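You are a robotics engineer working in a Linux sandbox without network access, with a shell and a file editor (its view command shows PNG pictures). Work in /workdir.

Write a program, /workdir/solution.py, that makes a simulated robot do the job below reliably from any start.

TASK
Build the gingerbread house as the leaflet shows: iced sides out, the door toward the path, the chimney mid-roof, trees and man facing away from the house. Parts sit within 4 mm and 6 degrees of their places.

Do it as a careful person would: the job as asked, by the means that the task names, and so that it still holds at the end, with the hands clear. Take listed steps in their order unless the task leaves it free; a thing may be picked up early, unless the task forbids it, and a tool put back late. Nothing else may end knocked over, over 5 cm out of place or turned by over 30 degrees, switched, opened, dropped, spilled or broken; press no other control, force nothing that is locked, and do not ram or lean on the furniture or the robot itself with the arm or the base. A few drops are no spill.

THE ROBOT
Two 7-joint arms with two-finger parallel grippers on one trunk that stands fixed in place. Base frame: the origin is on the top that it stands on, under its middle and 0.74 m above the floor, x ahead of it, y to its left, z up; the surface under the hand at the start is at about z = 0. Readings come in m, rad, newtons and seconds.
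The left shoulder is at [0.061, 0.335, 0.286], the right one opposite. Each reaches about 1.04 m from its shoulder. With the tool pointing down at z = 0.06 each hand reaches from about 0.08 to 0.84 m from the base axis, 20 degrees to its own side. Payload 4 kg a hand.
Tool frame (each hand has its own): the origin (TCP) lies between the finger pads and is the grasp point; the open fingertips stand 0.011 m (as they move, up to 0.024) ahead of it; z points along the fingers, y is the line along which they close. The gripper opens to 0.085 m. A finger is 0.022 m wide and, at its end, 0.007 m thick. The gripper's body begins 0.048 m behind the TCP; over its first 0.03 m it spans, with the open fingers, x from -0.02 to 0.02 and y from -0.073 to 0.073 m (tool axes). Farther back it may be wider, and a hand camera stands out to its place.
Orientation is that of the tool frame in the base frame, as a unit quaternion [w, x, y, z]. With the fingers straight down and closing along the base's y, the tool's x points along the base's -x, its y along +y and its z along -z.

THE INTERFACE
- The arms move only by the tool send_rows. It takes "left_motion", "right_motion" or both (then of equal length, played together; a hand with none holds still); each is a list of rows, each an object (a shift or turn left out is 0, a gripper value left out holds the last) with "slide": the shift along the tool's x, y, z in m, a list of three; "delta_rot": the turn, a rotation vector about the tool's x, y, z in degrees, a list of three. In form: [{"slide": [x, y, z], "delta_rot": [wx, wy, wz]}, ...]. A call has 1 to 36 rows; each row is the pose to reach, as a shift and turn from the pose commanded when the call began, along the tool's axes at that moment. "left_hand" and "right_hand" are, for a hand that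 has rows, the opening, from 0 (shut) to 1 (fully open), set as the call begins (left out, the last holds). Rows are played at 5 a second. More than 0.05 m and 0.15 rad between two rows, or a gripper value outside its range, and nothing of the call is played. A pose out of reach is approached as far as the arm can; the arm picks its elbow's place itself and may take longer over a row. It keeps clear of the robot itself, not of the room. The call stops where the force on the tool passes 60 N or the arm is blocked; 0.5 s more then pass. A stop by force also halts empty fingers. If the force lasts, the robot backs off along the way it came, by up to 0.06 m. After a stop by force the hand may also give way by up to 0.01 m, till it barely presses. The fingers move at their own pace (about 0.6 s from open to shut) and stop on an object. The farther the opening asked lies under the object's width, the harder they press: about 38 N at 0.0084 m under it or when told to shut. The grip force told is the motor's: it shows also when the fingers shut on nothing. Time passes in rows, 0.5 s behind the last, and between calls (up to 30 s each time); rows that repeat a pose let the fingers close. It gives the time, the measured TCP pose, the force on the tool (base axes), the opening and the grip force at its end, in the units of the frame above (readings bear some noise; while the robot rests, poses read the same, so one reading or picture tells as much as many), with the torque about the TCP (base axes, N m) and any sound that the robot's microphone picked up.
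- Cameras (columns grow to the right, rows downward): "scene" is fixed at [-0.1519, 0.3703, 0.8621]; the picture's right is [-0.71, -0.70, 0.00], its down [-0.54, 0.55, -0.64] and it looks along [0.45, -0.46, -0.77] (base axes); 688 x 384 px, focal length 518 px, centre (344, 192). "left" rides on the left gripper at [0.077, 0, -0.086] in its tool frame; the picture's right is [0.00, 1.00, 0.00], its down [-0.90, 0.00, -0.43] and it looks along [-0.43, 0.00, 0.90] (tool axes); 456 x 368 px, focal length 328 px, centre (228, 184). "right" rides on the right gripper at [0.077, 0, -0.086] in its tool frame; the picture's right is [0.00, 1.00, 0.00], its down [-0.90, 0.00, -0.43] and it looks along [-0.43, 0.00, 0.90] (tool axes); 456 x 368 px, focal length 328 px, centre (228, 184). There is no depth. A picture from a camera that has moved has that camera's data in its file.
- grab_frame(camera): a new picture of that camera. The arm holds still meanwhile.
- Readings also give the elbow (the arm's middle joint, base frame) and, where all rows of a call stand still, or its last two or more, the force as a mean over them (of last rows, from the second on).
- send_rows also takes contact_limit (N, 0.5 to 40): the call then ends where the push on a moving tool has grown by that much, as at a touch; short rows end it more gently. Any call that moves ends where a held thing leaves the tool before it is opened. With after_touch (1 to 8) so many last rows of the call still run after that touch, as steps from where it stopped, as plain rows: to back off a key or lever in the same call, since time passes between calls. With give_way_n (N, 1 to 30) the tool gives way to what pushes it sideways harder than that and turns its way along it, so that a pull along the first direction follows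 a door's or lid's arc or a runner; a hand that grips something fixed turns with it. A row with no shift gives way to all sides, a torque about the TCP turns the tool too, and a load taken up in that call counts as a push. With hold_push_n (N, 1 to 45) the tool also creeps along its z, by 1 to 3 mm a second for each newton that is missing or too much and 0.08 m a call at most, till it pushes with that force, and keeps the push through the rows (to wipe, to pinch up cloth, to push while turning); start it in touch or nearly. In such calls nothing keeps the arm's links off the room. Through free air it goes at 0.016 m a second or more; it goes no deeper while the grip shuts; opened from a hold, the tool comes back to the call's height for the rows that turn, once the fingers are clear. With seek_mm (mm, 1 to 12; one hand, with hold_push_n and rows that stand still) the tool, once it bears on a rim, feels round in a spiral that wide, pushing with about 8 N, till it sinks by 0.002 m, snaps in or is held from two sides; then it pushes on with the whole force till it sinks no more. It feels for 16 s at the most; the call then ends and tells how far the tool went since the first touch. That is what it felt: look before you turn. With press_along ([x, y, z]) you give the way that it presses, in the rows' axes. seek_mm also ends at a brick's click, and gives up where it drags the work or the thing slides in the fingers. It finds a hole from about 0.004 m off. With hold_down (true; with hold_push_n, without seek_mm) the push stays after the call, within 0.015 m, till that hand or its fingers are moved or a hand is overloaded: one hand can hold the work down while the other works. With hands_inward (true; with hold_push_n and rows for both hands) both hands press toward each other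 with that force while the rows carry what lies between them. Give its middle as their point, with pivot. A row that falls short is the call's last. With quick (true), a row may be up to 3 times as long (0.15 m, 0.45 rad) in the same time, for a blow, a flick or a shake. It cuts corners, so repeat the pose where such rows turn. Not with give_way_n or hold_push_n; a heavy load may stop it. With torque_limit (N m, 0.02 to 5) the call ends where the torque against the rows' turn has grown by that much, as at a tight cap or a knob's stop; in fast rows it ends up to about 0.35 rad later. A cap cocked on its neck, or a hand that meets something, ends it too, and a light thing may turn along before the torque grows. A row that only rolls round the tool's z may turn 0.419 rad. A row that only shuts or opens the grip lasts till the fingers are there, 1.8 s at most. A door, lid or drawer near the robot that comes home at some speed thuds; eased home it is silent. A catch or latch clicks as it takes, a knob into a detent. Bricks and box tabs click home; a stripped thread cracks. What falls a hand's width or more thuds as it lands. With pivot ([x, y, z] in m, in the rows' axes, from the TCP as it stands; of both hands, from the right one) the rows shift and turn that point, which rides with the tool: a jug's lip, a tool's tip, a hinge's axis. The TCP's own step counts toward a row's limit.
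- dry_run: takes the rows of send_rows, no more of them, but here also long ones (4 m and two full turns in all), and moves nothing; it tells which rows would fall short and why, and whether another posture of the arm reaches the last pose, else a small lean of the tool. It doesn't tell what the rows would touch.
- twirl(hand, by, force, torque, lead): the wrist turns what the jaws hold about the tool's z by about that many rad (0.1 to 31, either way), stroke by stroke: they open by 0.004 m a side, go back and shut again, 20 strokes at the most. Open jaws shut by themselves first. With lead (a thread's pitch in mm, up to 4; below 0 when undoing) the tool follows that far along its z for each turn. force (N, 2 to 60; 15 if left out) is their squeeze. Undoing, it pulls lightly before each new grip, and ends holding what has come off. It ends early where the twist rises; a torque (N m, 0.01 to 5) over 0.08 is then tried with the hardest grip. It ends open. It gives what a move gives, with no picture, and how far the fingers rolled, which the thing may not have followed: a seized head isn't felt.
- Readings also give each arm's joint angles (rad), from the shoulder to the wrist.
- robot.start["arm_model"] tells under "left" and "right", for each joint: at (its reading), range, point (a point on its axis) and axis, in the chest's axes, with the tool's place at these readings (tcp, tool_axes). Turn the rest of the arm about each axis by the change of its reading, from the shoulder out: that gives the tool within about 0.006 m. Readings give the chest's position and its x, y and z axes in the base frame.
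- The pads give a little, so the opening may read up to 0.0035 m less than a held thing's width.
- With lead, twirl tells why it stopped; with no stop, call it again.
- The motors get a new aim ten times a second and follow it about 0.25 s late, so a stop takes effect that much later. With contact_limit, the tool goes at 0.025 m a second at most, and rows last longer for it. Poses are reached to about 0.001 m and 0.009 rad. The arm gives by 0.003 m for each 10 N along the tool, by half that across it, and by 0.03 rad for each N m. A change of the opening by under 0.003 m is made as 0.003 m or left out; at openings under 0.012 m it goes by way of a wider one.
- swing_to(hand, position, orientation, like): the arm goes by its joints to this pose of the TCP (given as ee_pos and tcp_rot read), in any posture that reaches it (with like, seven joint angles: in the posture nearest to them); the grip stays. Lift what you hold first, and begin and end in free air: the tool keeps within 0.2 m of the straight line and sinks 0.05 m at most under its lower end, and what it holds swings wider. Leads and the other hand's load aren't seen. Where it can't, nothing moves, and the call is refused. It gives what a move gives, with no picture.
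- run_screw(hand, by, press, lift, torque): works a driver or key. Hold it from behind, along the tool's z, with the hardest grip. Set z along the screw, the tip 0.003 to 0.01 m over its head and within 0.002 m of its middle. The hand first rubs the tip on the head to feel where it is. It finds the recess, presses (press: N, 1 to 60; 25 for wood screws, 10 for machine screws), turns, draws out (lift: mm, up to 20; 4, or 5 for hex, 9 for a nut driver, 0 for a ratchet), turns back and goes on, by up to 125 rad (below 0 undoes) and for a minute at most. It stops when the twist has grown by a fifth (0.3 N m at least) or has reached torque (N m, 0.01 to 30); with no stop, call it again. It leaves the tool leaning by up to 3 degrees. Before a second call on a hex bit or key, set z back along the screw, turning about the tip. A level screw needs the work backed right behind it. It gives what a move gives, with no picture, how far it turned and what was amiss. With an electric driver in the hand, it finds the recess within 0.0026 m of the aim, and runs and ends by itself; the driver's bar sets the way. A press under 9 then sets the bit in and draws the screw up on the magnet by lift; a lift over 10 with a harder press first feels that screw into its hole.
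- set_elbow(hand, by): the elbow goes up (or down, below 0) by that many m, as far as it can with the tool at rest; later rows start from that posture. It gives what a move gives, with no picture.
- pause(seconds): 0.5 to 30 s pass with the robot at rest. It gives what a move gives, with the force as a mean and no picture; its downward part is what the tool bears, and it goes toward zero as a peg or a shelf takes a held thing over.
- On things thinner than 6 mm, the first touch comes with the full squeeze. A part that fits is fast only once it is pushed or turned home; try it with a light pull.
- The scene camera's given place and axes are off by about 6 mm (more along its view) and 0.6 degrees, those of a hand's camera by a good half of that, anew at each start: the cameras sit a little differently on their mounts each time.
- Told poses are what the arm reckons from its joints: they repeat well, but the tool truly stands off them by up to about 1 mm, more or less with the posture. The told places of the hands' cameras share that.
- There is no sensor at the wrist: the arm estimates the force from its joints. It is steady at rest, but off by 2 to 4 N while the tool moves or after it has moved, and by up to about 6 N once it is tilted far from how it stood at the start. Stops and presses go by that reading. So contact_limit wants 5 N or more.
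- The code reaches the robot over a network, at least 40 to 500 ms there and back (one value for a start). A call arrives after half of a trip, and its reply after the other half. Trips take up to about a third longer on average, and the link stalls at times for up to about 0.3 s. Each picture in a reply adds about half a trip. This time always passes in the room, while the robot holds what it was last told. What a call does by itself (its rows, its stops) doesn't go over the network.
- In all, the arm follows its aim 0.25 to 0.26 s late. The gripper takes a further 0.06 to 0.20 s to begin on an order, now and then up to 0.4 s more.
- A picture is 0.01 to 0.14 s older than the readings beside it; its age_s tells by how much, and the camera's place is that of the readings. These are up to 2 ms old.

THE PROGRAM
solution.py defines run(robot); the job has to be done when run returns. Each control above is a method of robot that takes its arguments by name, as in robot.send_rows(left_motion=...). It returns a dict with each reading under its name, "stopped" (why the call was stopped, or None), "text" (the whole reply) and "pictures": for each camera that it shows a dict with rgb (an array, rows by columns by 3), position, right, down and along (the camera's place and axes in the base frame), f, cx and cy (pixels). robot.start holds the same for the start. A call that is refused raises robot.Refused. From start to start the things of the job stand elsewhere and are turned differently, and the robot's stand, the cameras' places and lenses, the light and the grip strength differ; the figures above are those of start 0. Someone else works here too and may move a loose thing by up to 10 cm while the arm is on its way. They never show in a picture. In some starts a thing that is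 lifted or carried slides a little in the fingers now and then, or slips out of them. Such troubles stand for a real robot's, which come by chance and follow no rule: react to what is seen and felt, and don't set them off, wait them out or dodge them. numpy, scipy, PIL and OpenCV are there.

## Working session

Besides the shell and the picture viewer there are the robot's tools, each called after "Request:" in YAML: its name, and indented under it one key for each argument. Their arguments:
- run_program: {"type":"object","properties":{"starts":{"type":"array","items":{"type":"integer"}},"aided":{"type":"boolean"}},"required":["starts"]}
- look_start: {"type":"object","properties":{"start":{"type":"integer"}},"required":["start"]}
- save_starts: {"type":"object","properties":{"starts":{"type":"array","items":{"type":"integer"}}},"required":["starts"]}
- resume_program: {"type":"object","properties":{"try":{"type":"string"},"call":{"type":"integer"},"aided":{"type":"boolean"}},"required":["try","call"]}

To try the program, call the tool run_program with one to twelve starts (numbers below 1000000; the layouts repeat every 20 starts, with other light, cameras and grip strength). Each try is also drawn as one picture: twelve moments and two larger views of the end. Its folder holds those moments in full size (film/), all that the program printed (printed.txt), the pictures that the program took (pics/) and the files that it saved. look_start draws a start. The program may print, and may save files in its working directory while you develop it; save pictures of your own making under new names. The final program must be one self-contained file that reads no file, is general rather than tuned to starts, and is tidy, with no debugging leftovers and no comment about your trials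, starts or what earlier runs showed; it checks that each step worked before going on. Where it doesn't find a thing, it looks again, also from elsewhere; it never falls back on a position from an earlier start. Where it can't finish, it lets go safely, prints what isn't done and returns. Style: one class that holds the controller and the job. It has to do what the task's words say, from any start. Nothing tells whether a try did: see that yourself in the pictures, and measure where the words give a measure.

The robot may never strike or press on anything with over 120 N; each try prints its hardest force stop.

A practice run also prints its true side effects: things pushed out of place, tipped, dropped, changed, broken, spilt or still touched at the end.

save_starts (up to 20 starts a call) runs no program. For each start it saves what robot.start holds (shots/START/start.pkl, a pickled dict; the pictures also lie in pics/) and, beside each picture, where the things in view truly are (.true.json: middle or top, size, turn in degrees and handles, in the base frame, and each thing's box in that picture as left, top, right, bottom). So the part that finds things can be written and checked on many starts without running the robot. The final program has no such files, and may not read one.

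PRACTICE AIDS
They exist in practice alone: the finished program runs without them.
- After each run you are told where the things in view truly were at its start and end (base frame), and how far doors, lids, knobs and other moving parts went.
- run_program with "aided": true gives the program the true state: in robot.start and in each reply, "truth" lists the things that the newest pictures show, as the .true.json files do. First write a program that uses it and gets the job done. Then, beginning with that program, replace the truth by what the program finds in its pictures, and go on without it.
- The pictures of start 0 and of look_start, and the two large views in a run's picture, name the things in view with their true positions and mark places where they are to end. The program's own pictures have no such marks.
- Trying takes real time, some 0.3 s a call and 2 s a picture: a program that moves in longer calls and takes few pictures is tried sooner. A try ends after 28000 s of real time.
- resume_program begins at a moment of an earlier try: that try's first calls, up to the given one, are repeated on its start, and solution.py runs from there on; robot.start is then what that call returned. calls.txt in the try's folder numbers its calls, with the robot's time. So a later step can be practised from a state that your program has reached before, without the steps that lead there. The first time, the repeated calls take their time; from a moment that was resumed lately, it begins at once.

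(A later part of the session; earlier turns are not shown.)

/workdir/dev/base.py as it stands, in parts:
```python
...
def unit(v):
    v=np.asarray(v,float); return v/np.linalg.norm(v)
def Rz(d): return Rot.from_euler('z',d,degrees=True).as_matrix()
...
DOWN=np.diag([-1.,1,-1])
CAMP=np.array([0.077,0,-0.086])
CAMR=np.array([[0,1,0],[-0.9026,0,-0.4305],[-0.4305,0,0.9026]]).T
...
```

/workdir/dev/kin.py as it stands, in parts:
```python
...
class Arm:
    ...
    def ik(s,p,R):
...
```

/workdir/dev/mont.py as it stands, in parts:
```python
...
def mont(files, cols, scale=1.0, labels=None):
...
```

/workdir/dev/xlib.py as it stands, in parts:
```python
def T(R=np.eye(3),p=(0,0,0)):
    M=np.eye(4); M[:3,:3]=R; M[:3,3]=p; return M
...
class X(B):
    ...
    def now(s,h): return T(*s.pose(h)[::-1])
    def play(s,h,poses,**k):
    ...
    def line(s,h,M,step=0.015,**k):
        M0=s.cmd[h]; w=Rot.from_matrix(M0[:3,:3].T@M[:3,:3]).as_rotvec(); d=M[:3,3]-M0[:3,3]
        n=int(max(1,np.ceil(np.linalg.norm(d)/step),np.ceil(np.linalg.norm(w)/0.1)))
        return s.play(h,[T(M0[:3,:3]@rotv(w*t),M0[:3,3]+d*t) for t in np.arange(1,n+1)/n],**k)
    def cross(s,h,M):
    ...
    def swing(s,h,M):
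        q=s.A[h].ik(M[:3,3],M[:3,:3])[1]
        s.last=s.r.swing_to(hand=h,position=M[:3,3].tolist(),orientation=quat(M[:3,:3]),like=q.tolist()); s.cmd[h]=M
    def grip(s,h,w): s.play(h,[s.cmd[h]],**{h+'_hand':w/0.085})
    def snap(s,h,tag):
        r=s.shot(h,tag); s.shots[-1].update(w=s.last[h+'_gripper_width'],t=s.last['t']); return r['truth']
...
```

Request:
run_program:
  starts: [24,25,26]
  aided: true

```text
start 24: the program ran to its end; ended at 434 s after 287 calls; force stops 0; side effects: none; picture: runs/013_start24/film.png
truly, at the start (base frame, m): cake board middle [0.322, 0.021, 0.022], turned -89.0 degrees; gingerbread wall middle [0.23, 0.21, 0.044], turned -89.0 degrees; gingerbread wall middle [0.29, 0.211, 0.044], turned -89.0 degrees; gingerbread door gable middle [0.355, 0.217, 0.062], turned -89.0 degrees; gingerbread window gable middle [0.425, 0.218, 0.062], turned -89.0 degrees; gingerbread roof middle [0.329, -0.169, 0.023], turned -89.0 degrees; gingerbread roof middle [0.429, -0.167, 0.023], turned -89.0 degrees; gingerbread chimney middle [0.282, -0.337, 0.015], turned 90.0 degrees; gingerbread tree middle [0.25, -0.125, 0.045], turned -89.0 degrees; gingerbread man middle [0.251, -0.192, 0.042], turned -89.0 degrees; gingerbread tree middle [0.252, -0.26, 0.045], turned -89.0 degrees; leaflet middle [0.6, -0.175, 0.133], turned -90.0 degrees; yellow t-shirt middle [0.624, 0.186, 0.035], its own corners (two of the hem, then the upper outer ends) [[0.648, 0.126, 0.001], [0.601, 0.177, 0.001], [0.635, 0.292, 0.001], [0.663, 0.21, 0.001]], the middle of its top edge [0.645, 0.202, 0.077], 17% lying open; parts board middle [0.327, 0.021, 0.011], turned -89.0 degrees
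truly, at the end (base frame, m): cake board middle [0.322, 0.021, 0.022], turned -89.0 degrees; gingerbread wall middle [0.23, 0.21, 0.044], turned -89.0 degrees; gingerbread wall middle [0.289, 0.211, 0.044], turned -89.0 degrees; gingerbread door gable middle [0.354, 0.217, 0.062], turned -89.0 degrees; gingerbread window gable middle [0.425, 0.218, 0.062], turned -89.0 degrees; gingerbread roof middle [0.329, -0.169, 0.023], turned -89.0 degrees; gingerbread roof middle [0.429, -0.167, 0.023], turned -89.0 degrees; gingerbread chimney middle [0.282, -0.337, 0.015], turned 90.0 degrees; gingerbread tree middle [0.249, -0.125, 0.045], turned -89.0 degrees; gingerbread man middle [0.25, -0.192, 0.042], turned -89.0 degrees; gingerbread tree middle [0.251, -0.26, 0.045], turned -89.0 degrees; yellow t-shirt middle [0.624, 0.186, 0.035], its own corners (two of the hem, then the upper outer ends) [[0.648, 0.126, 0.001], [0.601, 0.177, 0.001], [0.635, 0.292, 0.001], [0.663, 0.21, 0.001]], the middle of its top edge [0.645, 0.202, 0.077], 17% lying open; parts board middle [0.327, 0.021, 0.011], turned -89.0 degrees

start 25: the program ran to its end; ended at 387 s after 287 calls; force stops 0; side effects: none; picture: runs/013_start25/film.png
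truly, at the start (base frame, m): cake board middle [0.326, 0.006, 0.022], turned -91.0 degrees; gingerbread wall middle [0.24, 0.197, 0.044], turned -91.0 degrees; gingerbread wall middle [0.3, 0.196, 0.044], turned -91.0 degrees; gingerbread door gable middle [0.365, 0.2, 0.062], turned -91.0 degrees; gingerbread window gable middle [0.435, 0.198, 0.062], turned -91.0 degrees; gingerbread roof middle [0.326, -0.185, 0.023], turned -91.0 degrees; gingerbread roof middle [0.426, -0.187, 0.023], turned -91.0 degrees; gingerbread chimney middle [0.284, -0.305, 0.033], turned 61.0 degrees; gingerbread tree middle [0.248, -0.138, 0.045], turned -91.0 degrees; gingerbread man middle [0.247, -0.205, 0.042], turned -91.0 degrees; gingerbread tree middle [0.246, -0.273, 0.045], turned -91.0 degrees; leaflet middle [0.6, -0.175, 0.133], turned -90.0 degrees; yellow t-shirt middle [0.624, 0.186, 0.035], its own corners (two of the hem, then the upper outer ends) [[0.648, 0.126, 0.001], [0.601, 0.177, 0.001], [0.635, 0.292, 0.001], [0.663, 0.21, 0.001]], the middle of its top edge [0.645, 0.202, 0.077], 17% lying open; parts board middle [0.331, 0.005, 0.011], turned -91.0 degrees
truly, at the end (base frame, m): cake board middle [0.326, 0.006, 0.022], turned -91.0 degrees; gingerbread wall middle [0.24, 0.197, 0.044], turned -91.0 degrees; gingerbread wall middle [0.3, 0.196, 0.044], turned -91.0 degrees; gingerbread door gable middle [0.365, 0.2, 0.062], turned -91.0 degrees; gingerbread roof middle [0.326, -0.185, 0.023], turned -91.0 degrees; gingerbread roof middle [0.426, -0.187, 0.023], turned -91.0 degrees; gingerbread chimney middle [0.284, -0.305, 0.033], turned 61.0 degrees; gingerbread tree middle [0.248, -0.139, 0.045], turned -91.0 degrees; gingerbread man middle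 [0.247, -0.205, 0.042], turned -91.0 degrees; gingerbread tree middle [0.246, -0.273, 0.045], turned -91.0 degrees; yellow t-shirt middle [0.624, 0.186, 0.035], its own corners (two of the hem, then the upper outer ends) [[0.648, 0.126, 0.001], [0.601, 0.177, 0.001], [0.635, 0.292, 0.001], [0.663, 0.21, 0.001]], the middle of its top edge [0.645, 0.202, 0.077], 17% lying open; parts board middle [0.331, 0.005, 0.011], turned -91.0 degrees; leaflet middle [0.6, -0.175, 0.133], turned -90.0 degrees

start 26: the program ran to its end; ended at 396 s after 287 calls; force stops 0; side effects: none; picture: runs/013_start26/film.png
truly, at the start (base frame, m): cake board middle [0.319, 0.002, 0.022], turned -90.0 degrees; gingerbread wall middle [0.23, 0.192, 0.044], turned -90.0 degrees; gingerbread wall middle [0.29, 0.192, 0.044], turned -90.0 degrees; gingerbread door gable middle [0.355, 0.197, 0.062], turned -90.0 degrees; gingerbread window gable middle [0.425, 0.196, 0.062], turned -90.0 degrees; gingerbread roof middle [0.322, -0.188, 0.023], turned -90.0 degrees; gingerbread roof middle [0.422, -0.189, 0.023], turned -90.0 degrees; gingerbread chimney middle [0.438, -0.299, 0.033], turned 62.0 degrees; gingerbread tree middle [0.243, -0.143, 0.045], turned -90.0 degrees; gingerbread man middle [0.243, -0.21, 0.042], turned -90.0 degrees; gingerbread tree middle [0.242, -0.278, 0.045], turned -90.0 degrees; leaflet middle [0.595, -0.157, 0.133], turned -88.0 degrees; yellow t-shirt middle [0.624, 0.186, 0.035], its own corners (two of the hem, then the upper outer ends) [[0.648, 0.126, 0.001], [0.601, 0.177, 0.001], [0.635, 0.292, 0.001], [0.663, 0.21, 0.001]], the middle of its top edge [0.645, 0.202, 0.077], 17% lying open; parts board middle [0.324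, 0.002, 0.011], turned -90.0 degrees
truly, at the end (base frame, m): cake board middle [0.319, 0.002, 0.022], turned -90.0 degrees; gingerbread wall middle [0.23, 0.192, 0.044], turned -90.0 degrees; gingerbread wall middle [0.29, 0.192, 0.044], turned -90.0 degrees; gingerbread roof middle [0.322, -0.188, 0.023], turned -90.0 degrees; gingerbread roof middle [0.422, -0.189, 0.023], turned -90.0 degrees; gingerbread chimney middle [0.438, -0.299, 0.033], turned 62.0 degrees; gingerbread tree middle [0.243, -0.143, 0.045], turned -90.0 degrees; gingerbread man middle [0.243, -0.21, 0.042], turned -90.0 degrees; gingerbread tree middle [0.243, -0.278, 0.045], turned -90.0 degrees; yellow t-shirt middle [0.624, 0.186, 0.035], its own corners (two of the hem, then the upper outer ends) [[0.648, 0.126, 0.001], [0.601, 0.177, 0.001], [0.635, 0.292, 0.001], [0.663, 0.21, 0.001]], the middle of its top edge [0.645, 0.202, 0.077], 17% lying open; parts board middle [0.324, 0.002, 0.011], turned -90.0 degrees; leaflet middle [0.595, -0.157, 0.133], turned -88.0 degrees
```

```bash
cd /workdir; cat > dev/gs.py <<'E'
import glob,collections,numpy as np,sys
D=[]
for d in sorted(glob.glob('runs/%s_*'%sys.argv[1])):
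    L=[l.split(None,4) for l in open(d+'/log.txt') if not l.startswith(' ')]
    D+=L
    print(d[-7:],' '.join(f"{l[0][:2]}{l[1]}:{l[2]}/{float(l[3]):.0f}" for l in L))
for i in range(2):
    g=collections.defaultdict(list)
    for l in D: g[l[i]].append(float(l[3]))
    print({k:(len(v),int((np.array(v)>14).sum()),int((np.array(v)<2).sum())) for k,v in sorted(g.items())})
E
python3 dev/gs.py 013
```

```text
start24 trH:5.6/6 trI:5.6/6 trF:5.6/6 trH:5.6/7 trI:5.6/6 trF:5.6/7 trH:5.6/6 trF:5.6/6 trI:5.6/6 trH:5.6/7 trF:5.6/7 trI:5.6/7 maF:5.6/7 maI:5.6/6 maH:5.6/7 maF:5.6/7 maI:5.6/7 maH:5.6/7 waI:5.6/6 waF:5.6/7 waH:5.6/6 waI:5.6/6 waF:5.6/6 waH:5.6/6 doH:5.6/6 doI:5.6/6 doF:5.6/6 doH:5.6/6 doI:5.6/6 doF:5.6/7 wiH:5.6/6 wiI:5.6/6 wiF:5.6/6 wiH:5.6/7 wiI:5.6/7 wiF:5.6/7
start25 trI:5.6/8 trH:5.6/7 trF:5.6/7 trI:5.6/7 trH:5.6/7 trF:5.6/6 trI:5.6/8 trF:5.6/8 trH:5.6/6 trI:5.6/8 trF:5.6/7 trH:5.6/7 maH:5.6/8 maF:5.6/8 maI:5.6/7 maH:5.6/8 maF:5.6/8 maI:5.6/7 waH:5.6/7 waI:5.6/7 waF:5.6/7 waH:5.6/7 waI:5.6/8 waF:5.6/7 doI:5.6/7 doH:5.6/7 doF:5.6/7 doI:5.6/7 doH:5.6/7 doF:5.6/7 wiH:5.6/7 wiI:5.6/7 wiF:5.6/7 wiH:5.6/7 wiI:5.6/7 wiF:5.6/8
start26 trH:5.9/6 trF:5.5/6 trI:5.5/7 trH:5.5/6 trF:5.5/7 trI:5.5/6 trI:5.9/7 trH:5.5/6 trF:5.5/6 trI:5.5/7 trH:5.5/6 trF:5.5/6 maH:5.5/7 maF:5.5/7 maI:5.5/7 maH:5.5/7 maF:5.5/7 maI:5.5/7 waI:5.5/6 waF:5.5/7 waH:5.5/6 waI:5.5/6 waF:5.5/7 waH:5.5/6 doI:5.5/7 doF:5.5/6 doH:5.5/7 doI:5.5/6 doF:5.5/7 doH:5.5/6 wiI:5.5/7 wiF:5.5/6 wiH:5.5/7 wiI:5.5/7 wiF:5.5/7 wiH:5.5/6
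{'door': (18, 0, 0), 'man': (18, 0, 0), 'tree': (36, 0, 0), 'wall': (18, 0, 0), 'window': (18, 0, 0)}
{'F': (36, 0, 0), 'H': (36, 0, 0), 'I': (36, 0, 0)}
```

```bash
cd /workdir; cat > dev/ex12.py <<'E'
    import sys; sys.stdout=open('log.txt','w',buffering=1)
    def aim(tgt,along,dist,upv):
        a=unit(along); r=unit(np.cross(a,upv)); C=np.array([r,np.cross(a,r),a]).T; R=C@CAMR.T
        R=Rot.from_matrix(R).as_matrix()
        return T(R,np.array(tgt)-dist*a-R@CAMP)
    P=np.array([0.4,0.2,0.3])
    b.swing('left',T(Rz(90)@DOWN,P))
    b.swing('right',aim(P+[0,0,0.05],(0,1,-0.001),0.33,(0,0,-1)) if b.A['right'].ik(*[(M[:3,3],M[:3,:3]) for M in [aim(P+[0,0,0.05],(0,1,-0.001),0.33,(0,0,-1))]][0])[0]<2 else aim(P+[0,0,0.05],(0,1,-0.001),0.33,(0,0,1)))
    for yaw in (90,270,180):
        b.swing('left',T(Rz(yaw)@DOWN,P))
        for w in ((85,45,20,6) if yaw==270 else (6,85) if yaw==180 else (6,)):
            b.play('left',[b.cmd['left']]*3,left_hand=w/85); b.snap('right','%d %d'%(yaw,w)); b.shots[-1]['other']=b.now('left'); b.shots[-1]['q']=b.last['left_joint angles']
    for w in (85,60,40,26,16,6,0):
        b.play('left',[b.cmd['left']]*3,left_hand=w/85); b.snap('left','own %d'%w)
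    b.swing('left',T(Rz(180)@DOWN,(0.4,0.35,0.15))); b.snap('right','far'); b.shots[-1]['other']=b.now('left'); b.shots[-1]['q']=b.last['left_joint angles']
    print(b.r.start['arm_model'])
E
cat dev/base.py dev/kin.py dev/xlib.py dev/ex12.py > solution.py; python3 -c "import solution"
```

```text
(no output)
```

Request:
run_program:
  starts: [0]
  aided: true

```text
start 0: the program ran to its end; ended at 61 s after 35 calls; force stops 0; side effects: none; picture: runs/014_start0/film.png
truly, at the start (base frame, m): cake board middle [0.309, 0.02, 0.022], turned -91.0 degrees; gingerbread wall middle [0.224, 0.212, 0.044], turned -91.0 degrees; gingerbread wall middle [0.284, 0.21, 0.044], turned -91.0 degrees; gingerbread door gable middle [0.349, 0.214, 0.062], turned -91.0 degrees; gingerbread window gable middle [0.419, 0.212, 0.062], turned -91.0 degrees; gingerbread roof middle [0.309, -0.17, 0.023], turned -91.0 degrees; gingerbread roof middle [0.409, -0.173, 0.023], turned -91.0 degrees; gingerbread chimney middle [0.343, -0.302, 0.033], turned -28.0 degrees; gingerbread tree middle [0.231, -0.124, 0.045], turned -91.0 degrees; gingerbread man middle [0.23, -0.191, 0.042], turned -91.0 degrees; gingerbread tree middle [0.228, -0.258, 0.045], turned -91.0 degrees; leaflet middle [0.598, -0.169, 0.133], turned -88.0 degrees; yellow t-shirt middle [0.624, 0.186, 0.035], its own corners (two of the hem, then the upper outer ends) [[0.648, 0.126, 0.001], [0.601, 0.177, 0.001], [0.635, 0.292, 0.001], [0.663, 0.21, 0.001]], the middle of its top edge [0.645, 0.202, 0.077], 17% lying open; parts board middle [0.314, 0.02, 0.011], turned -91.0 degrees
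truly, at the end (base frame, m): cake board middle [0.309, 0.02, 0.022], turned -91.0 degrees; gingerbread wall middle [0.224, 0.212, 0.044], turned -91.0 degrees; gingerbread wall middle [0.284, 0.21, 0.044], turned -91.0 degrees; gingerbread door gable middle [0.349, 0.214, 0.062], turned -91.0 degrees; gingerbread window gable middle [0.419, 0.212, 0.062], turned -91.0 degrees; gingerbread roof middle [0.309, -0.17, 0.023], turned -91.0 degrees; gingerbread roof middle [0.409, -0.173, 0.023], turned -91.0 degrees; gingerbread chimney middle [0.343, -0.302, 0.033], turned -28.0 degrees; gingerbread tree middle [0.231, -0.124, 0.045], turned -91.0 degrees; gingerbread man middle [0.23, -0.191, 0.042], turned -91.0 degrees; gingerbread tree middle [0.228, -0.258, 0.045], turned -91.0 degrees; yellow t-shirt middle [0.624, 0.186, 0.035], its own corners (two of the hem, then the upper outer ends) [[0.648, 0.126, 0.001], [0.601, 0.177, 0.001], [0.635, 0.292, 0.001], [0.663, 0.21, 0.001]], the middle of its top edge [0.645, 0.202, 0.077], 17% lying open; parts board middle [0.314, 0.02, 0.011], turned -91.0 degrees; leaflet middle [0.598, -0.169, 0.133], turned -88.0 degrees
```

```bash
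cd /workdir; cat runs/014_start0/log.txt | cut -c1-1500; python3 -m dev.show runs/014_start0 "range(15)" 4 1
```

```text
{'left': {'at': [0.14608, 0.28606, -0.41312, 1.45822, 0.11572, 1.42157, 2.58099], 'range': [[-3.05433, 3.05433], [-2.19911, 2.19911], [-3.05433, 3.05433], [0.03491, 2.53073], [-3.05433, 3.05433], [-2.04204, 2.04204], [-3.05433, 3.05433]], 'point': [[0.06, 0.33, -0.1283], [0.0608, 0.3353, 0.0], [0.1204, 0.333, 0.2019], [0.1759, 0.3189, 0.4044], [0.3471, 0.2038, 0.3741], [0.4356, 0.1479, 0.3583], [0.4356, 0.1479, 0.1908]], 'axis': [[0.0, 0.0, -1.0], [0.1456, 0.9893, 0.0], [0.2792, -0.0411, 0.9594], [0.5144, 0.85, -0.1133], [0.837, -0.5265, -0.1491], [0.5325, 0.8464, 0.0008], [0.0, 0.0009, -1.0]], 'slides': [False, False, False, False, False, False, False], 'tcp': [0.4356, 0.148, 0.0488], 'tool_axes': [[-1.0, 0.0009, 0.0], [0.0009, 1.0, 0.0009], [0.0, 0.0009, -1.0]]}, 'right': {'at': [-0.59062, 0.61261, -1.2507, 1.59855, 0.59149, 1.3638, 2.40908], 'range': [[-3.05433, 3.05433], [-2.19911, 2.19911], [-3.05433, 3.05433], [0.03491, 2.53073], [-3.05433, 3.05433], [-2.04204, 2.04204], [-3.05433, 3.05433]], 'point': [[0.06, -0.33, -0.1283], [0.057, -0.3345, 0.0], [0.1539, -0.4071, 0.1722], [0.2514, -0.47, 0.3478], [0.4003, -0.3294, 0.3088], [0.4774, -0.26, 0.2872], [0.4776, -0.2596, 0.1198]], 'axis': [[0.0, 0.0, 1.0], [0.5568, 0.8306, 0.0], [-0.4776, 0.3202, -0.8182], [-0.4699, 0.6938, 0.5458], [-0.7288, -0.6538, 0.2036], [-0.6678, 0.7444, -0.0001], [-0.0016, -0.0013, 1.0]], 'slides': [False, False, False, False, False, False, False], 'tcp': [0.4778, -0.2595, -0.0223], 'tool_axes': [[
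```

View /workdir/view/a.png

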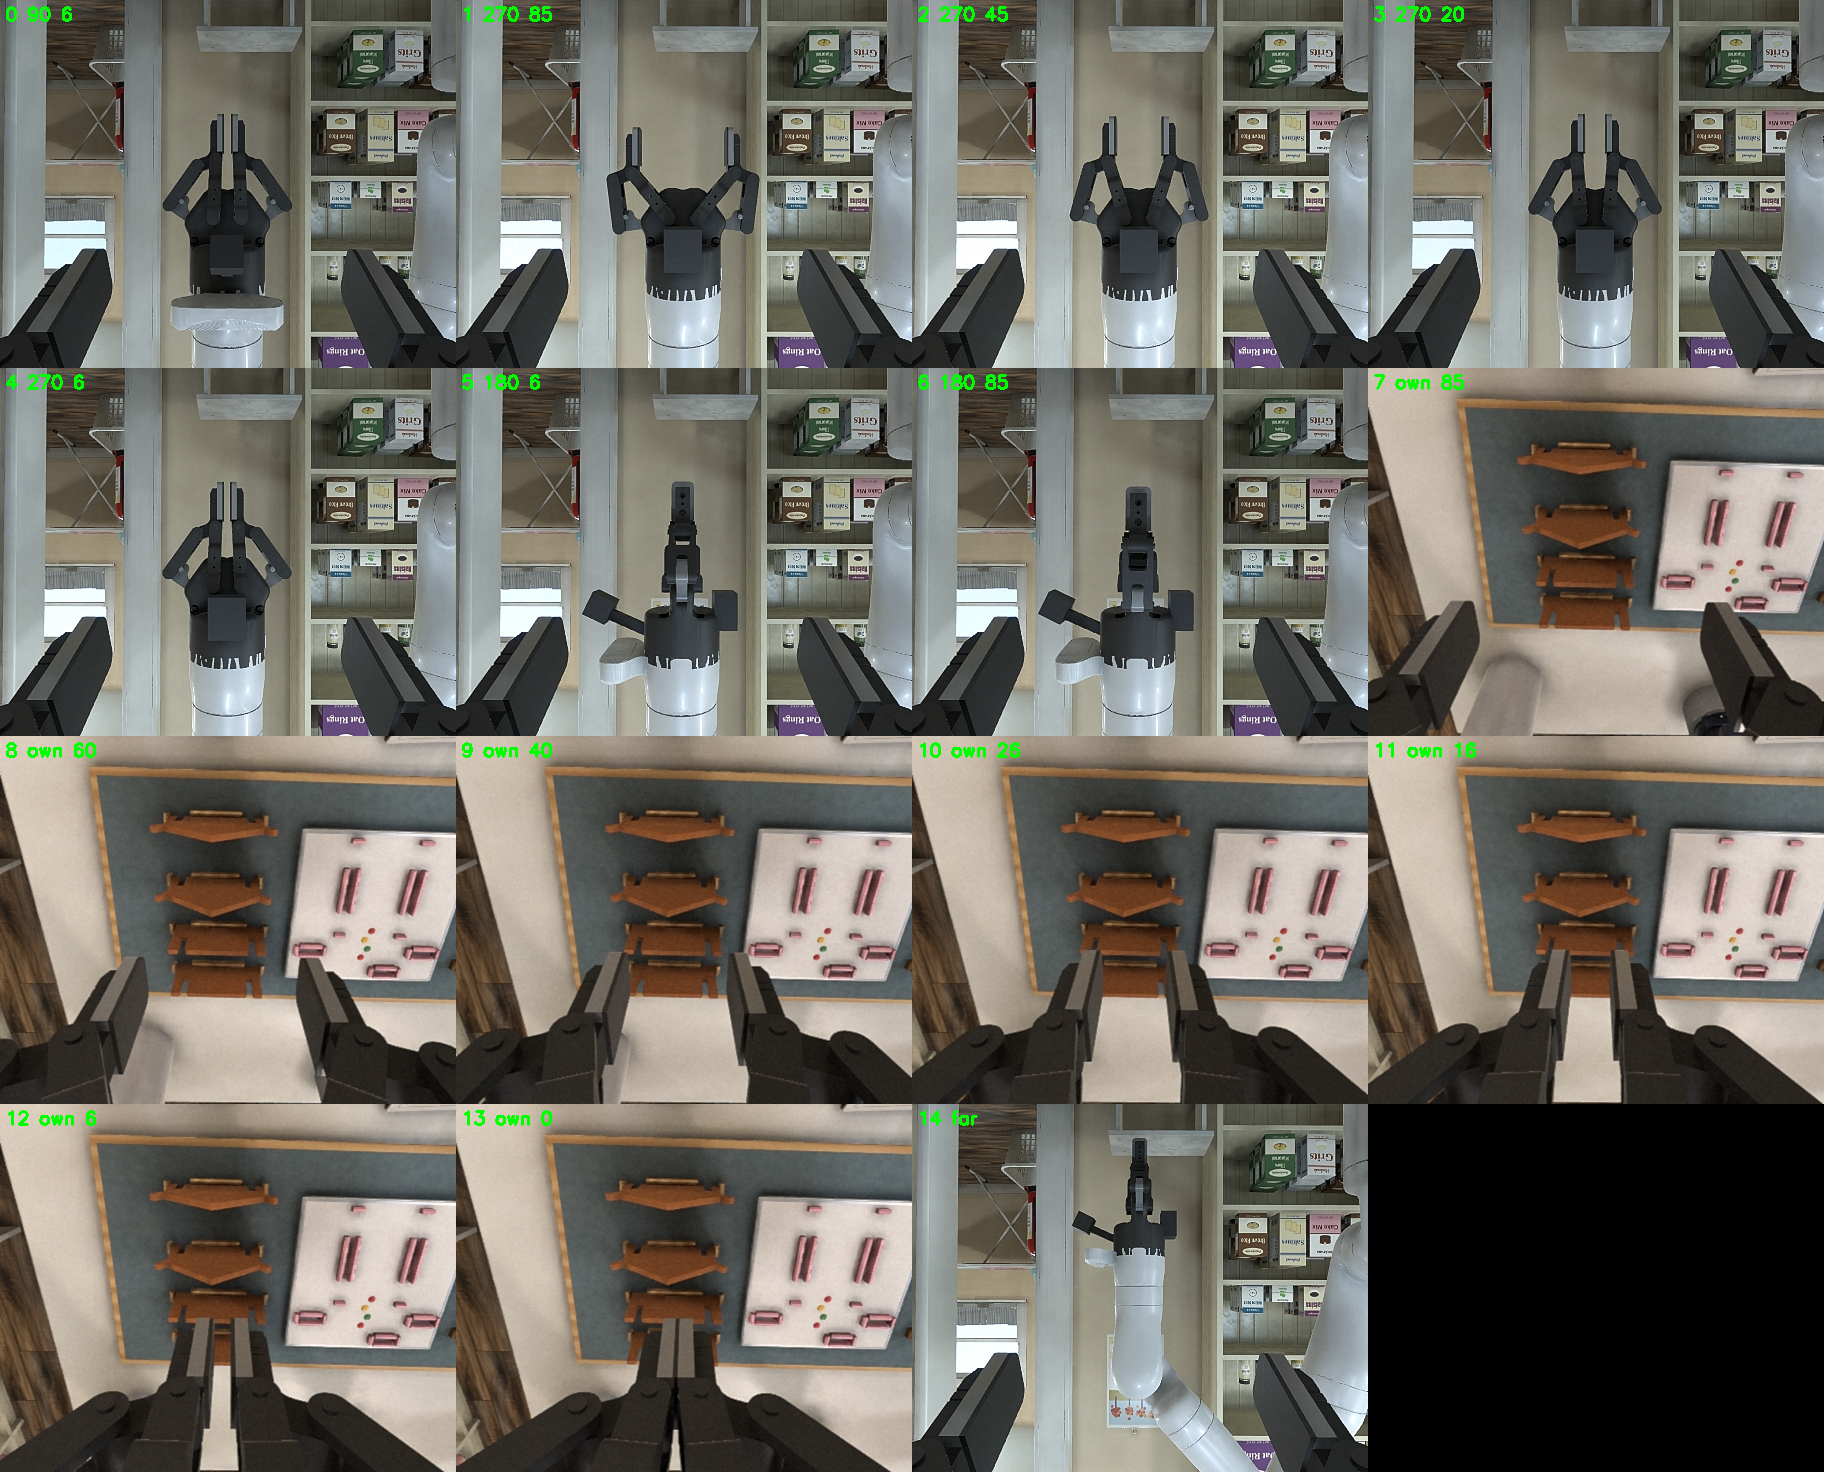

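```bash
cd /workdir; cat dev/rect.py | head -30; python3 - <<'E'
import pickle,cv2,numpy as np
from dev.mont import mont
S=pickle.load(open('runs/014_start0/shots.pkl','rb'))
out=[]
for i,ax in ((1,1),(2,1),(4,1),(5,0)):
    s=S[i]; p=s['pic']; M=s['other']; k=4
    a,z=np.meshgrid(np.arange(-105,105,1/k) if ax==0 else np.arange(-80,80,1/k),np.arange(-180,35,1/k))
    P=np.zeros(a.shape+(3,)); P[...,ax]=a; P[...,2]=z
    W=P/1000@M[:3,:3].T+M[:3,3]-p['position']
    u=W@p['right']/(W@p['along'])*p['f']+227.5; v=W@p['down']/(W@p['along'])*p['f']+183.5
    im=cv2.remap(p['rgb'][...,::-1].copy(),u.astype('f'),v.astype('f'),cv2.INTER_CUBIC)
    im=(255*(im/255)**0.6).astype('u1')
    for g in range(-100,101,10):
        x=int((g-a[0,0])*k); cv2.line(im,(x,0),(x,8 if g%20 else 2000),(0,255,255) if g else (0,0,255),1); 
        if g%20==0: cv2.putText(im,str(g),(x+2,20),0,0.45,(0,0,255),1)
    for g in range(-180,31,20):
        y=int((g+180)*k); cv2.line(im,(0,y),(2000,y),(0,255,255),1); cv2.putText(im,str(g),(2,y-2),0,0.45,(0,0,255),1)
    out.append(im)
cv2.imwrite('view/a.png',np.hstack(out[:3])); cv2.imwrite('view/b.png',out[3])
E
```

```text
from dev.calib0 import *
from dev.mont import mont
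CAL=pickle.load(open('dev/cal0.pkl','rb'))
def C(k): return cam(S[k],CAL[S[k]['cam']])
def Rz(d): return Rot.from_euler('z',d,degrees=True).as_matrix()
def rect(k,O,U,V,ur,vr,sc=8,grid=10,c=None,rgb=None):
    c=c or C(k); rgb=S[k]['pic']['rgb'] if rgb is None else rgb
    us=np.arange(ur[0]*sc,ur[1]*sc)/sc; vs=np.arange(vr[1]*sc,vr[0]*sc,-1)/sc
    uu,vv=np.meshgrid(us,vs); P=np.array(O)+(uu[...,None]*U+vv[...,None]*V)/1000
    uv=proj(c,P.reshape(-1,3)).reshape(uu.shape+(2,)).astype(np.float32)
    im=cv2.remap(rgb[...,::-1].copy(),uv[...,0],uv[...,1],cv2.INTER_CUBIC)
    im=(255*(im/255.)**0.75).astype(np.uint8)
    o=im.copy()
    for u in range(int(np.ceil(ur[0]/grid))*grid,ur[1],grid):
        x=int((u-ur[0])*sc); cv2.line(o,(x,0),(x,9999),(255,255,0),1); cv2.putText(im,str(u),(x-8,12),0,0.4,(0,255,255),1)
    for v in range(int(np.ceil(vr[0]/grid))*grid,vr[1],grid):
        y=int((vr[1]-v)*sc); cv2.line(o,(0,y),(9999,y),(255,255,0),1); cv2.putText(im,str(v),(0,y+4),0,0.4,(0,255,255),1)
    return cv2.addWeighted(im,0.7,o,0.3,0)
```

View /workdir/view/a.png

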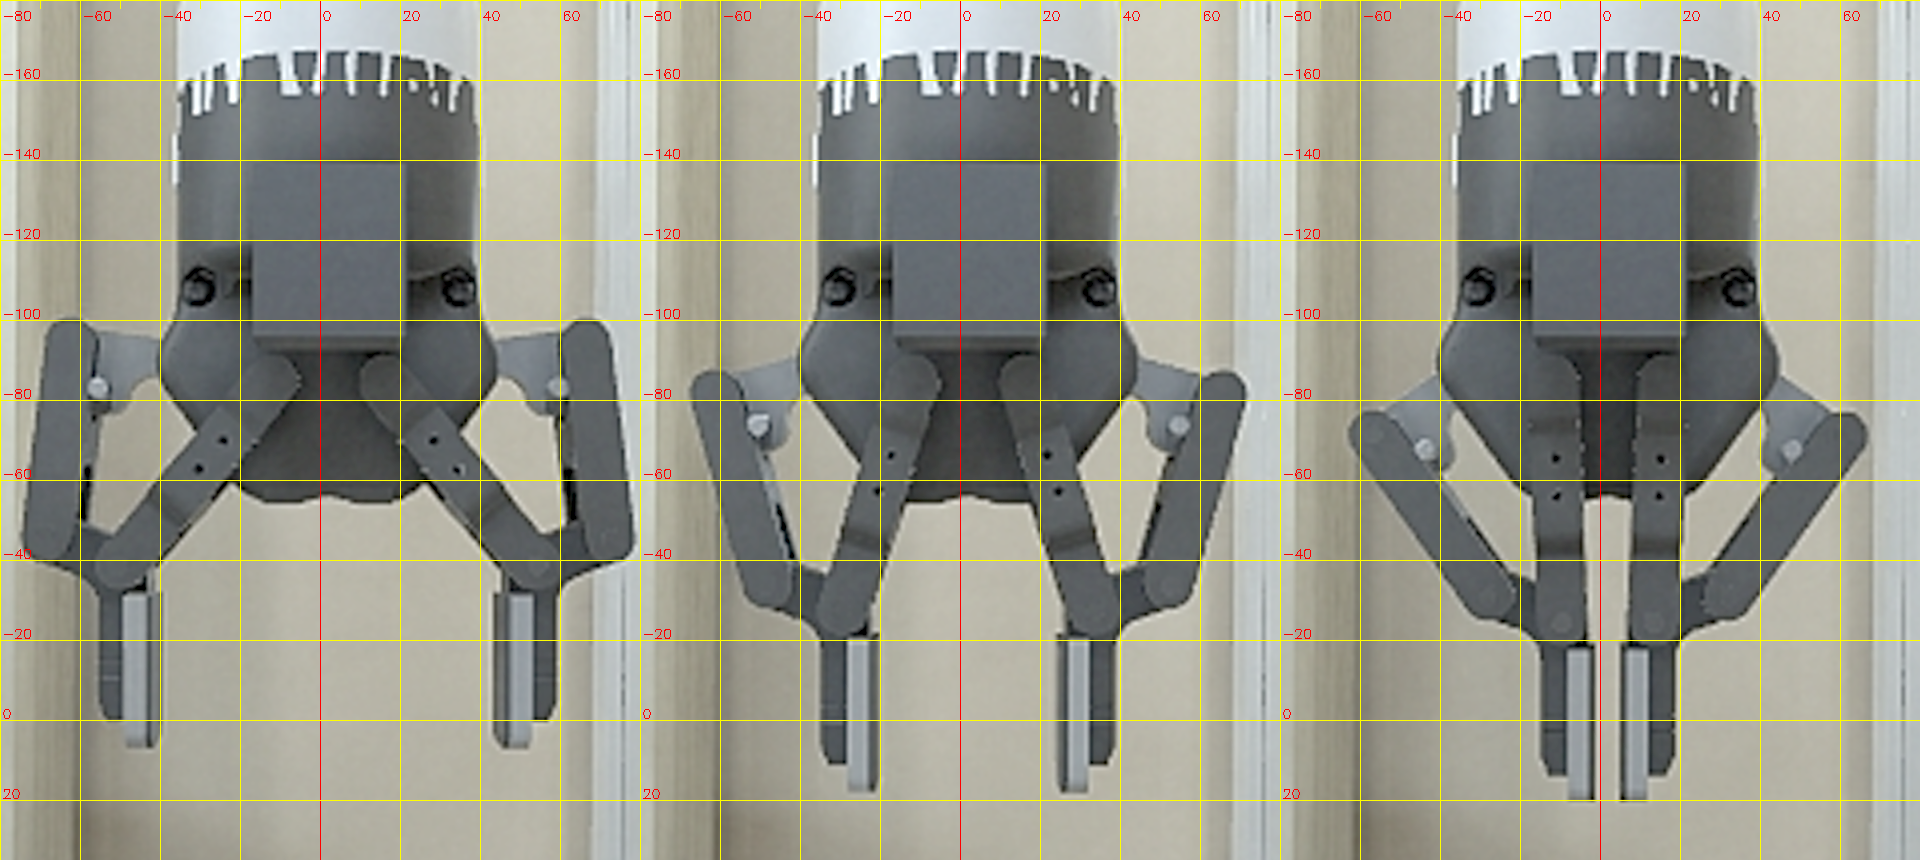

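View /workdir/view/b.png

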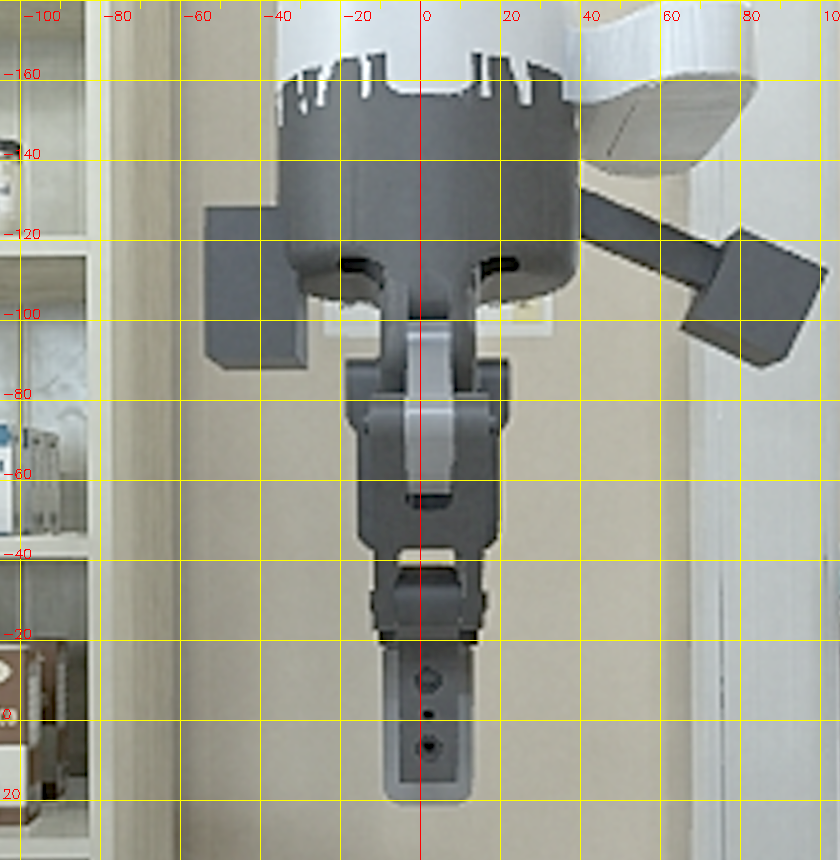

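```bash
cd /workdir; cat > dev/col.py <<'E'
import pickle,cv2,numpy as np,glob
from dev.mont import mont
out=[];lab=[];H=[]
for d in sorted(glob.glob('runs/010_*'))+['runs/009_start1','runs/009_start3']:
    S=pickle.load(open(d+'/shots.pkl','rb'))
    for i in (2,7):
        rgb=S[i]['pic']['rgb']; out.append(rgb[...,::-1].copy()); lab.append(d[-7:]+S[i]['cam'])
        f=rgb.reshape(-1,3).astype(float); g=f.min(1); w=np.median(f[g>np.percentile(g,85)],0)
        ws=[]
        for s in S:
            if s['cam']==S[i]['cam']:
                f=s['pic']['rgb'].reshape(-1,3).astype(float); g=f.min(1); ws.append(np.median(f[g>np.percentile(g,90)],0))
        ws=np.array(ws); r=np.log(ws[:,[0,2]]/ws[:,[1]])
        print(lab[-1],w,'G range',ws[:,1].min(),ws[:,1].max(),'ratio',r.mean(0).round(2),r.std(0).round(3))
cv2.imwrite('view/a.png',mont(out,5,0.8,lab))
E
python3 -m dev.col
```

```text
start22left [184. 188. 193.] G range 165.0 218.0 ratio [-0.02  0.01] [0.007 0.011]
start22right [176. 174. 180.] G range 154.0 184.0 ratio [0.01 0.02] [0.007 0.014]
start24left [194. 188. 185.] G range 148.0 201.0 ratio [ 0.03 -0.02] [0.007 0.013]
start24right [203. 200. 195.] G range 187.0 208.0 ratio [ 0.01 -0.02] [0.006 0.012]
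start25left [219. 211. 203.] G range 168.0 225.0 ratio [ 0.04 -0.05] [0.006 0.01 ]
start25right [175. 171. 168.] G range 152.0 179.0 ratio [ 0.02 -0.02] [0.004 0.012]
start26left [197. 201. 200.] G range 160.0 232.0 ratio [-0.01 -0.02] [0.009 0.012]
start26right [224. 222. 219.] G range 186.0 240.0 ratio [ 0.01 -0.02] [0.005 0.012]
start27left [170. 169. 167.] G range 145.0 195.0 ratio [ 0.01 -0.03] [0.005 0.014]
start27right [196. 193. 189.] G range 165.0 196.0 ratio [ 0.01 -0.02] [0.007 0.009]
start28left [193. 190. 187.] G range 147.0 208.0 ratio [ 0.01 -0.02] [0.007 0.01 ]
start28right [188. 192. 195.] G range 156.0 205.0 ratio [-0.02  0.01] [0.007 0.011]
start29left [177. 185. 185.] G range 141.0 206.0 ratio [-0.04 -0.01] [0.006 0.01 ]
start29right [175. 180. 179.] G range 169.0 199.0 ratio [-0.03 -0.01] [0.006 0.012]
start30left [222. 220. 218.] G range 178.0 231.0 ratio [ 0.01 -0.02] [0.005 0.009]
start30right [179. 182. 179.] G range 172.0 207.0 ratio [-0.01 -0.02] [0.005 0.011]
_start1left [222. 210. 198.] G range 163.0 217.0 ratio [ 0.06 -0.07] [0.004 0.008]
_start1right [196. 191. 183.] G range 153.0 217.0 ratio [ 0.03 -0.05] [0.008 0.013]
_start3left [190. 184. 180.] G range 138.0 228.0 ratio [ 0.03 -0.03] [0.008 0.011]
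_start3right [163. 163. 160.] G range 135.0 168.0 ratio [ 0.   -0.02] [0.007 0.012]
```

View /workdir/view/a.png

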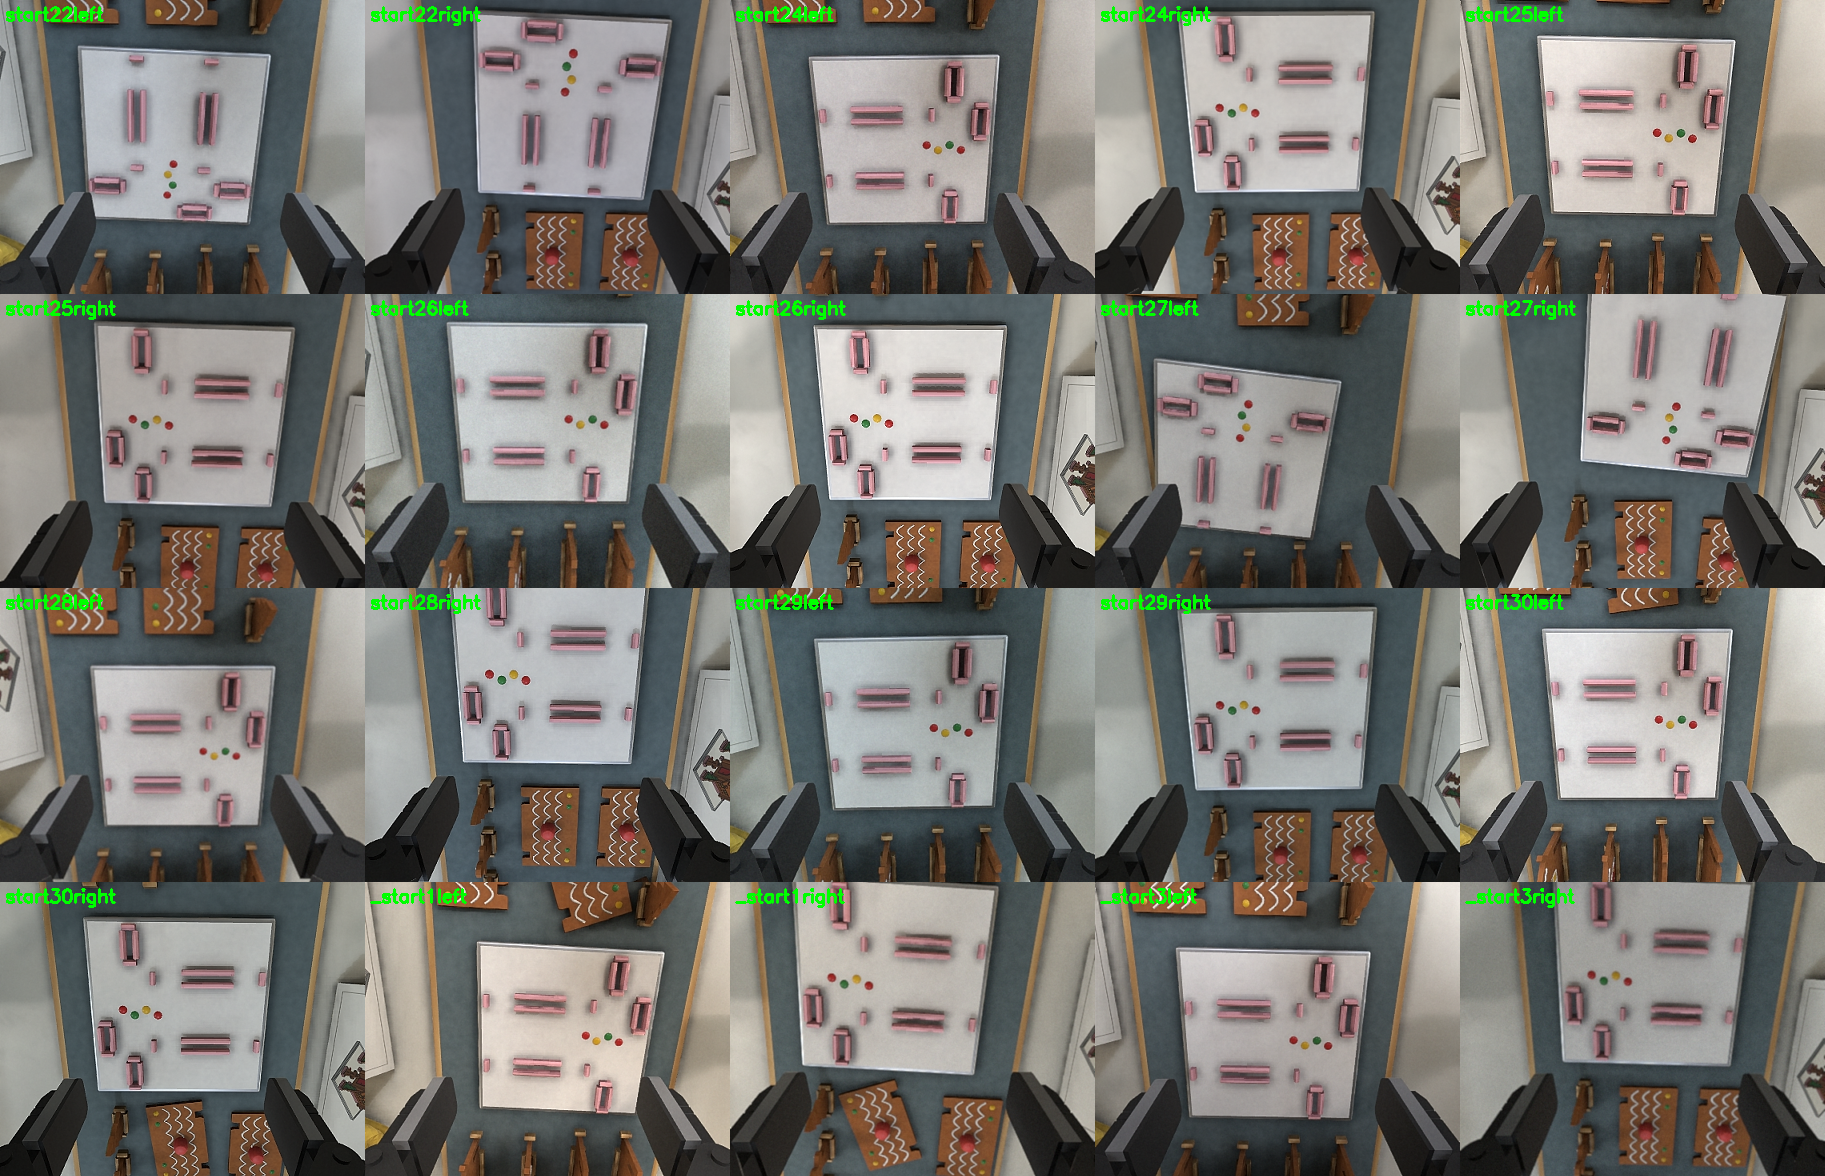

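```bash
cd /workdir; python3 - <<'E'
import pickle,cv2,numpy as np
from dev.mont import mont
S=pickle.load(open('runs/010_start26/shots.pkl','rb'))
print([(i,s['tag'],s['cam']) for i,s in enumerate(S) if 'tree' in s['tag'] or 'man' in s['tag']])
S0=pickle.load(open('runs/006_start0/shots.pkl','rb'))
def crop(s,x,y,w=150,h=150,k=4): 
    im=cv2.resize(s['pic']['rgb'][y:y+h,x:x+w,::-1].copy(),None,fx=k,fy=k,interpolation=cv2.INTER_CUBIC); return (255*(im/255)**0.75).astype('u1')
S4=pickle.load(open('runs/004_start0/shots.pkl','rb'))
o=[crop(S0[12],300,100),crop(S0[12],90,0),crop(S0[9],130,0),crop(S0[9],300,40),crop(S0[17],150,50),crop(S0[15],220,40,150,200,3)]
cv2.imwrite('view/a.png',mont(o,3))
E
```

```text
[(38, 'hover tree', 'left'), (39, 'lifted tree', 'left'), (40, 'over tree', 'left'), (41, 'released tree', 'left'), (42, 'hover tree', 'left'), (43, 'lifted tree', 'left'), (44, 'over tree', 'left'), (45, 'released tree', 'left'), (46, 'hover man', 'left'), (47, 'lifted man', 'left'), (48, 'over man', 'left'), (49, 'released man', 'left')]
```

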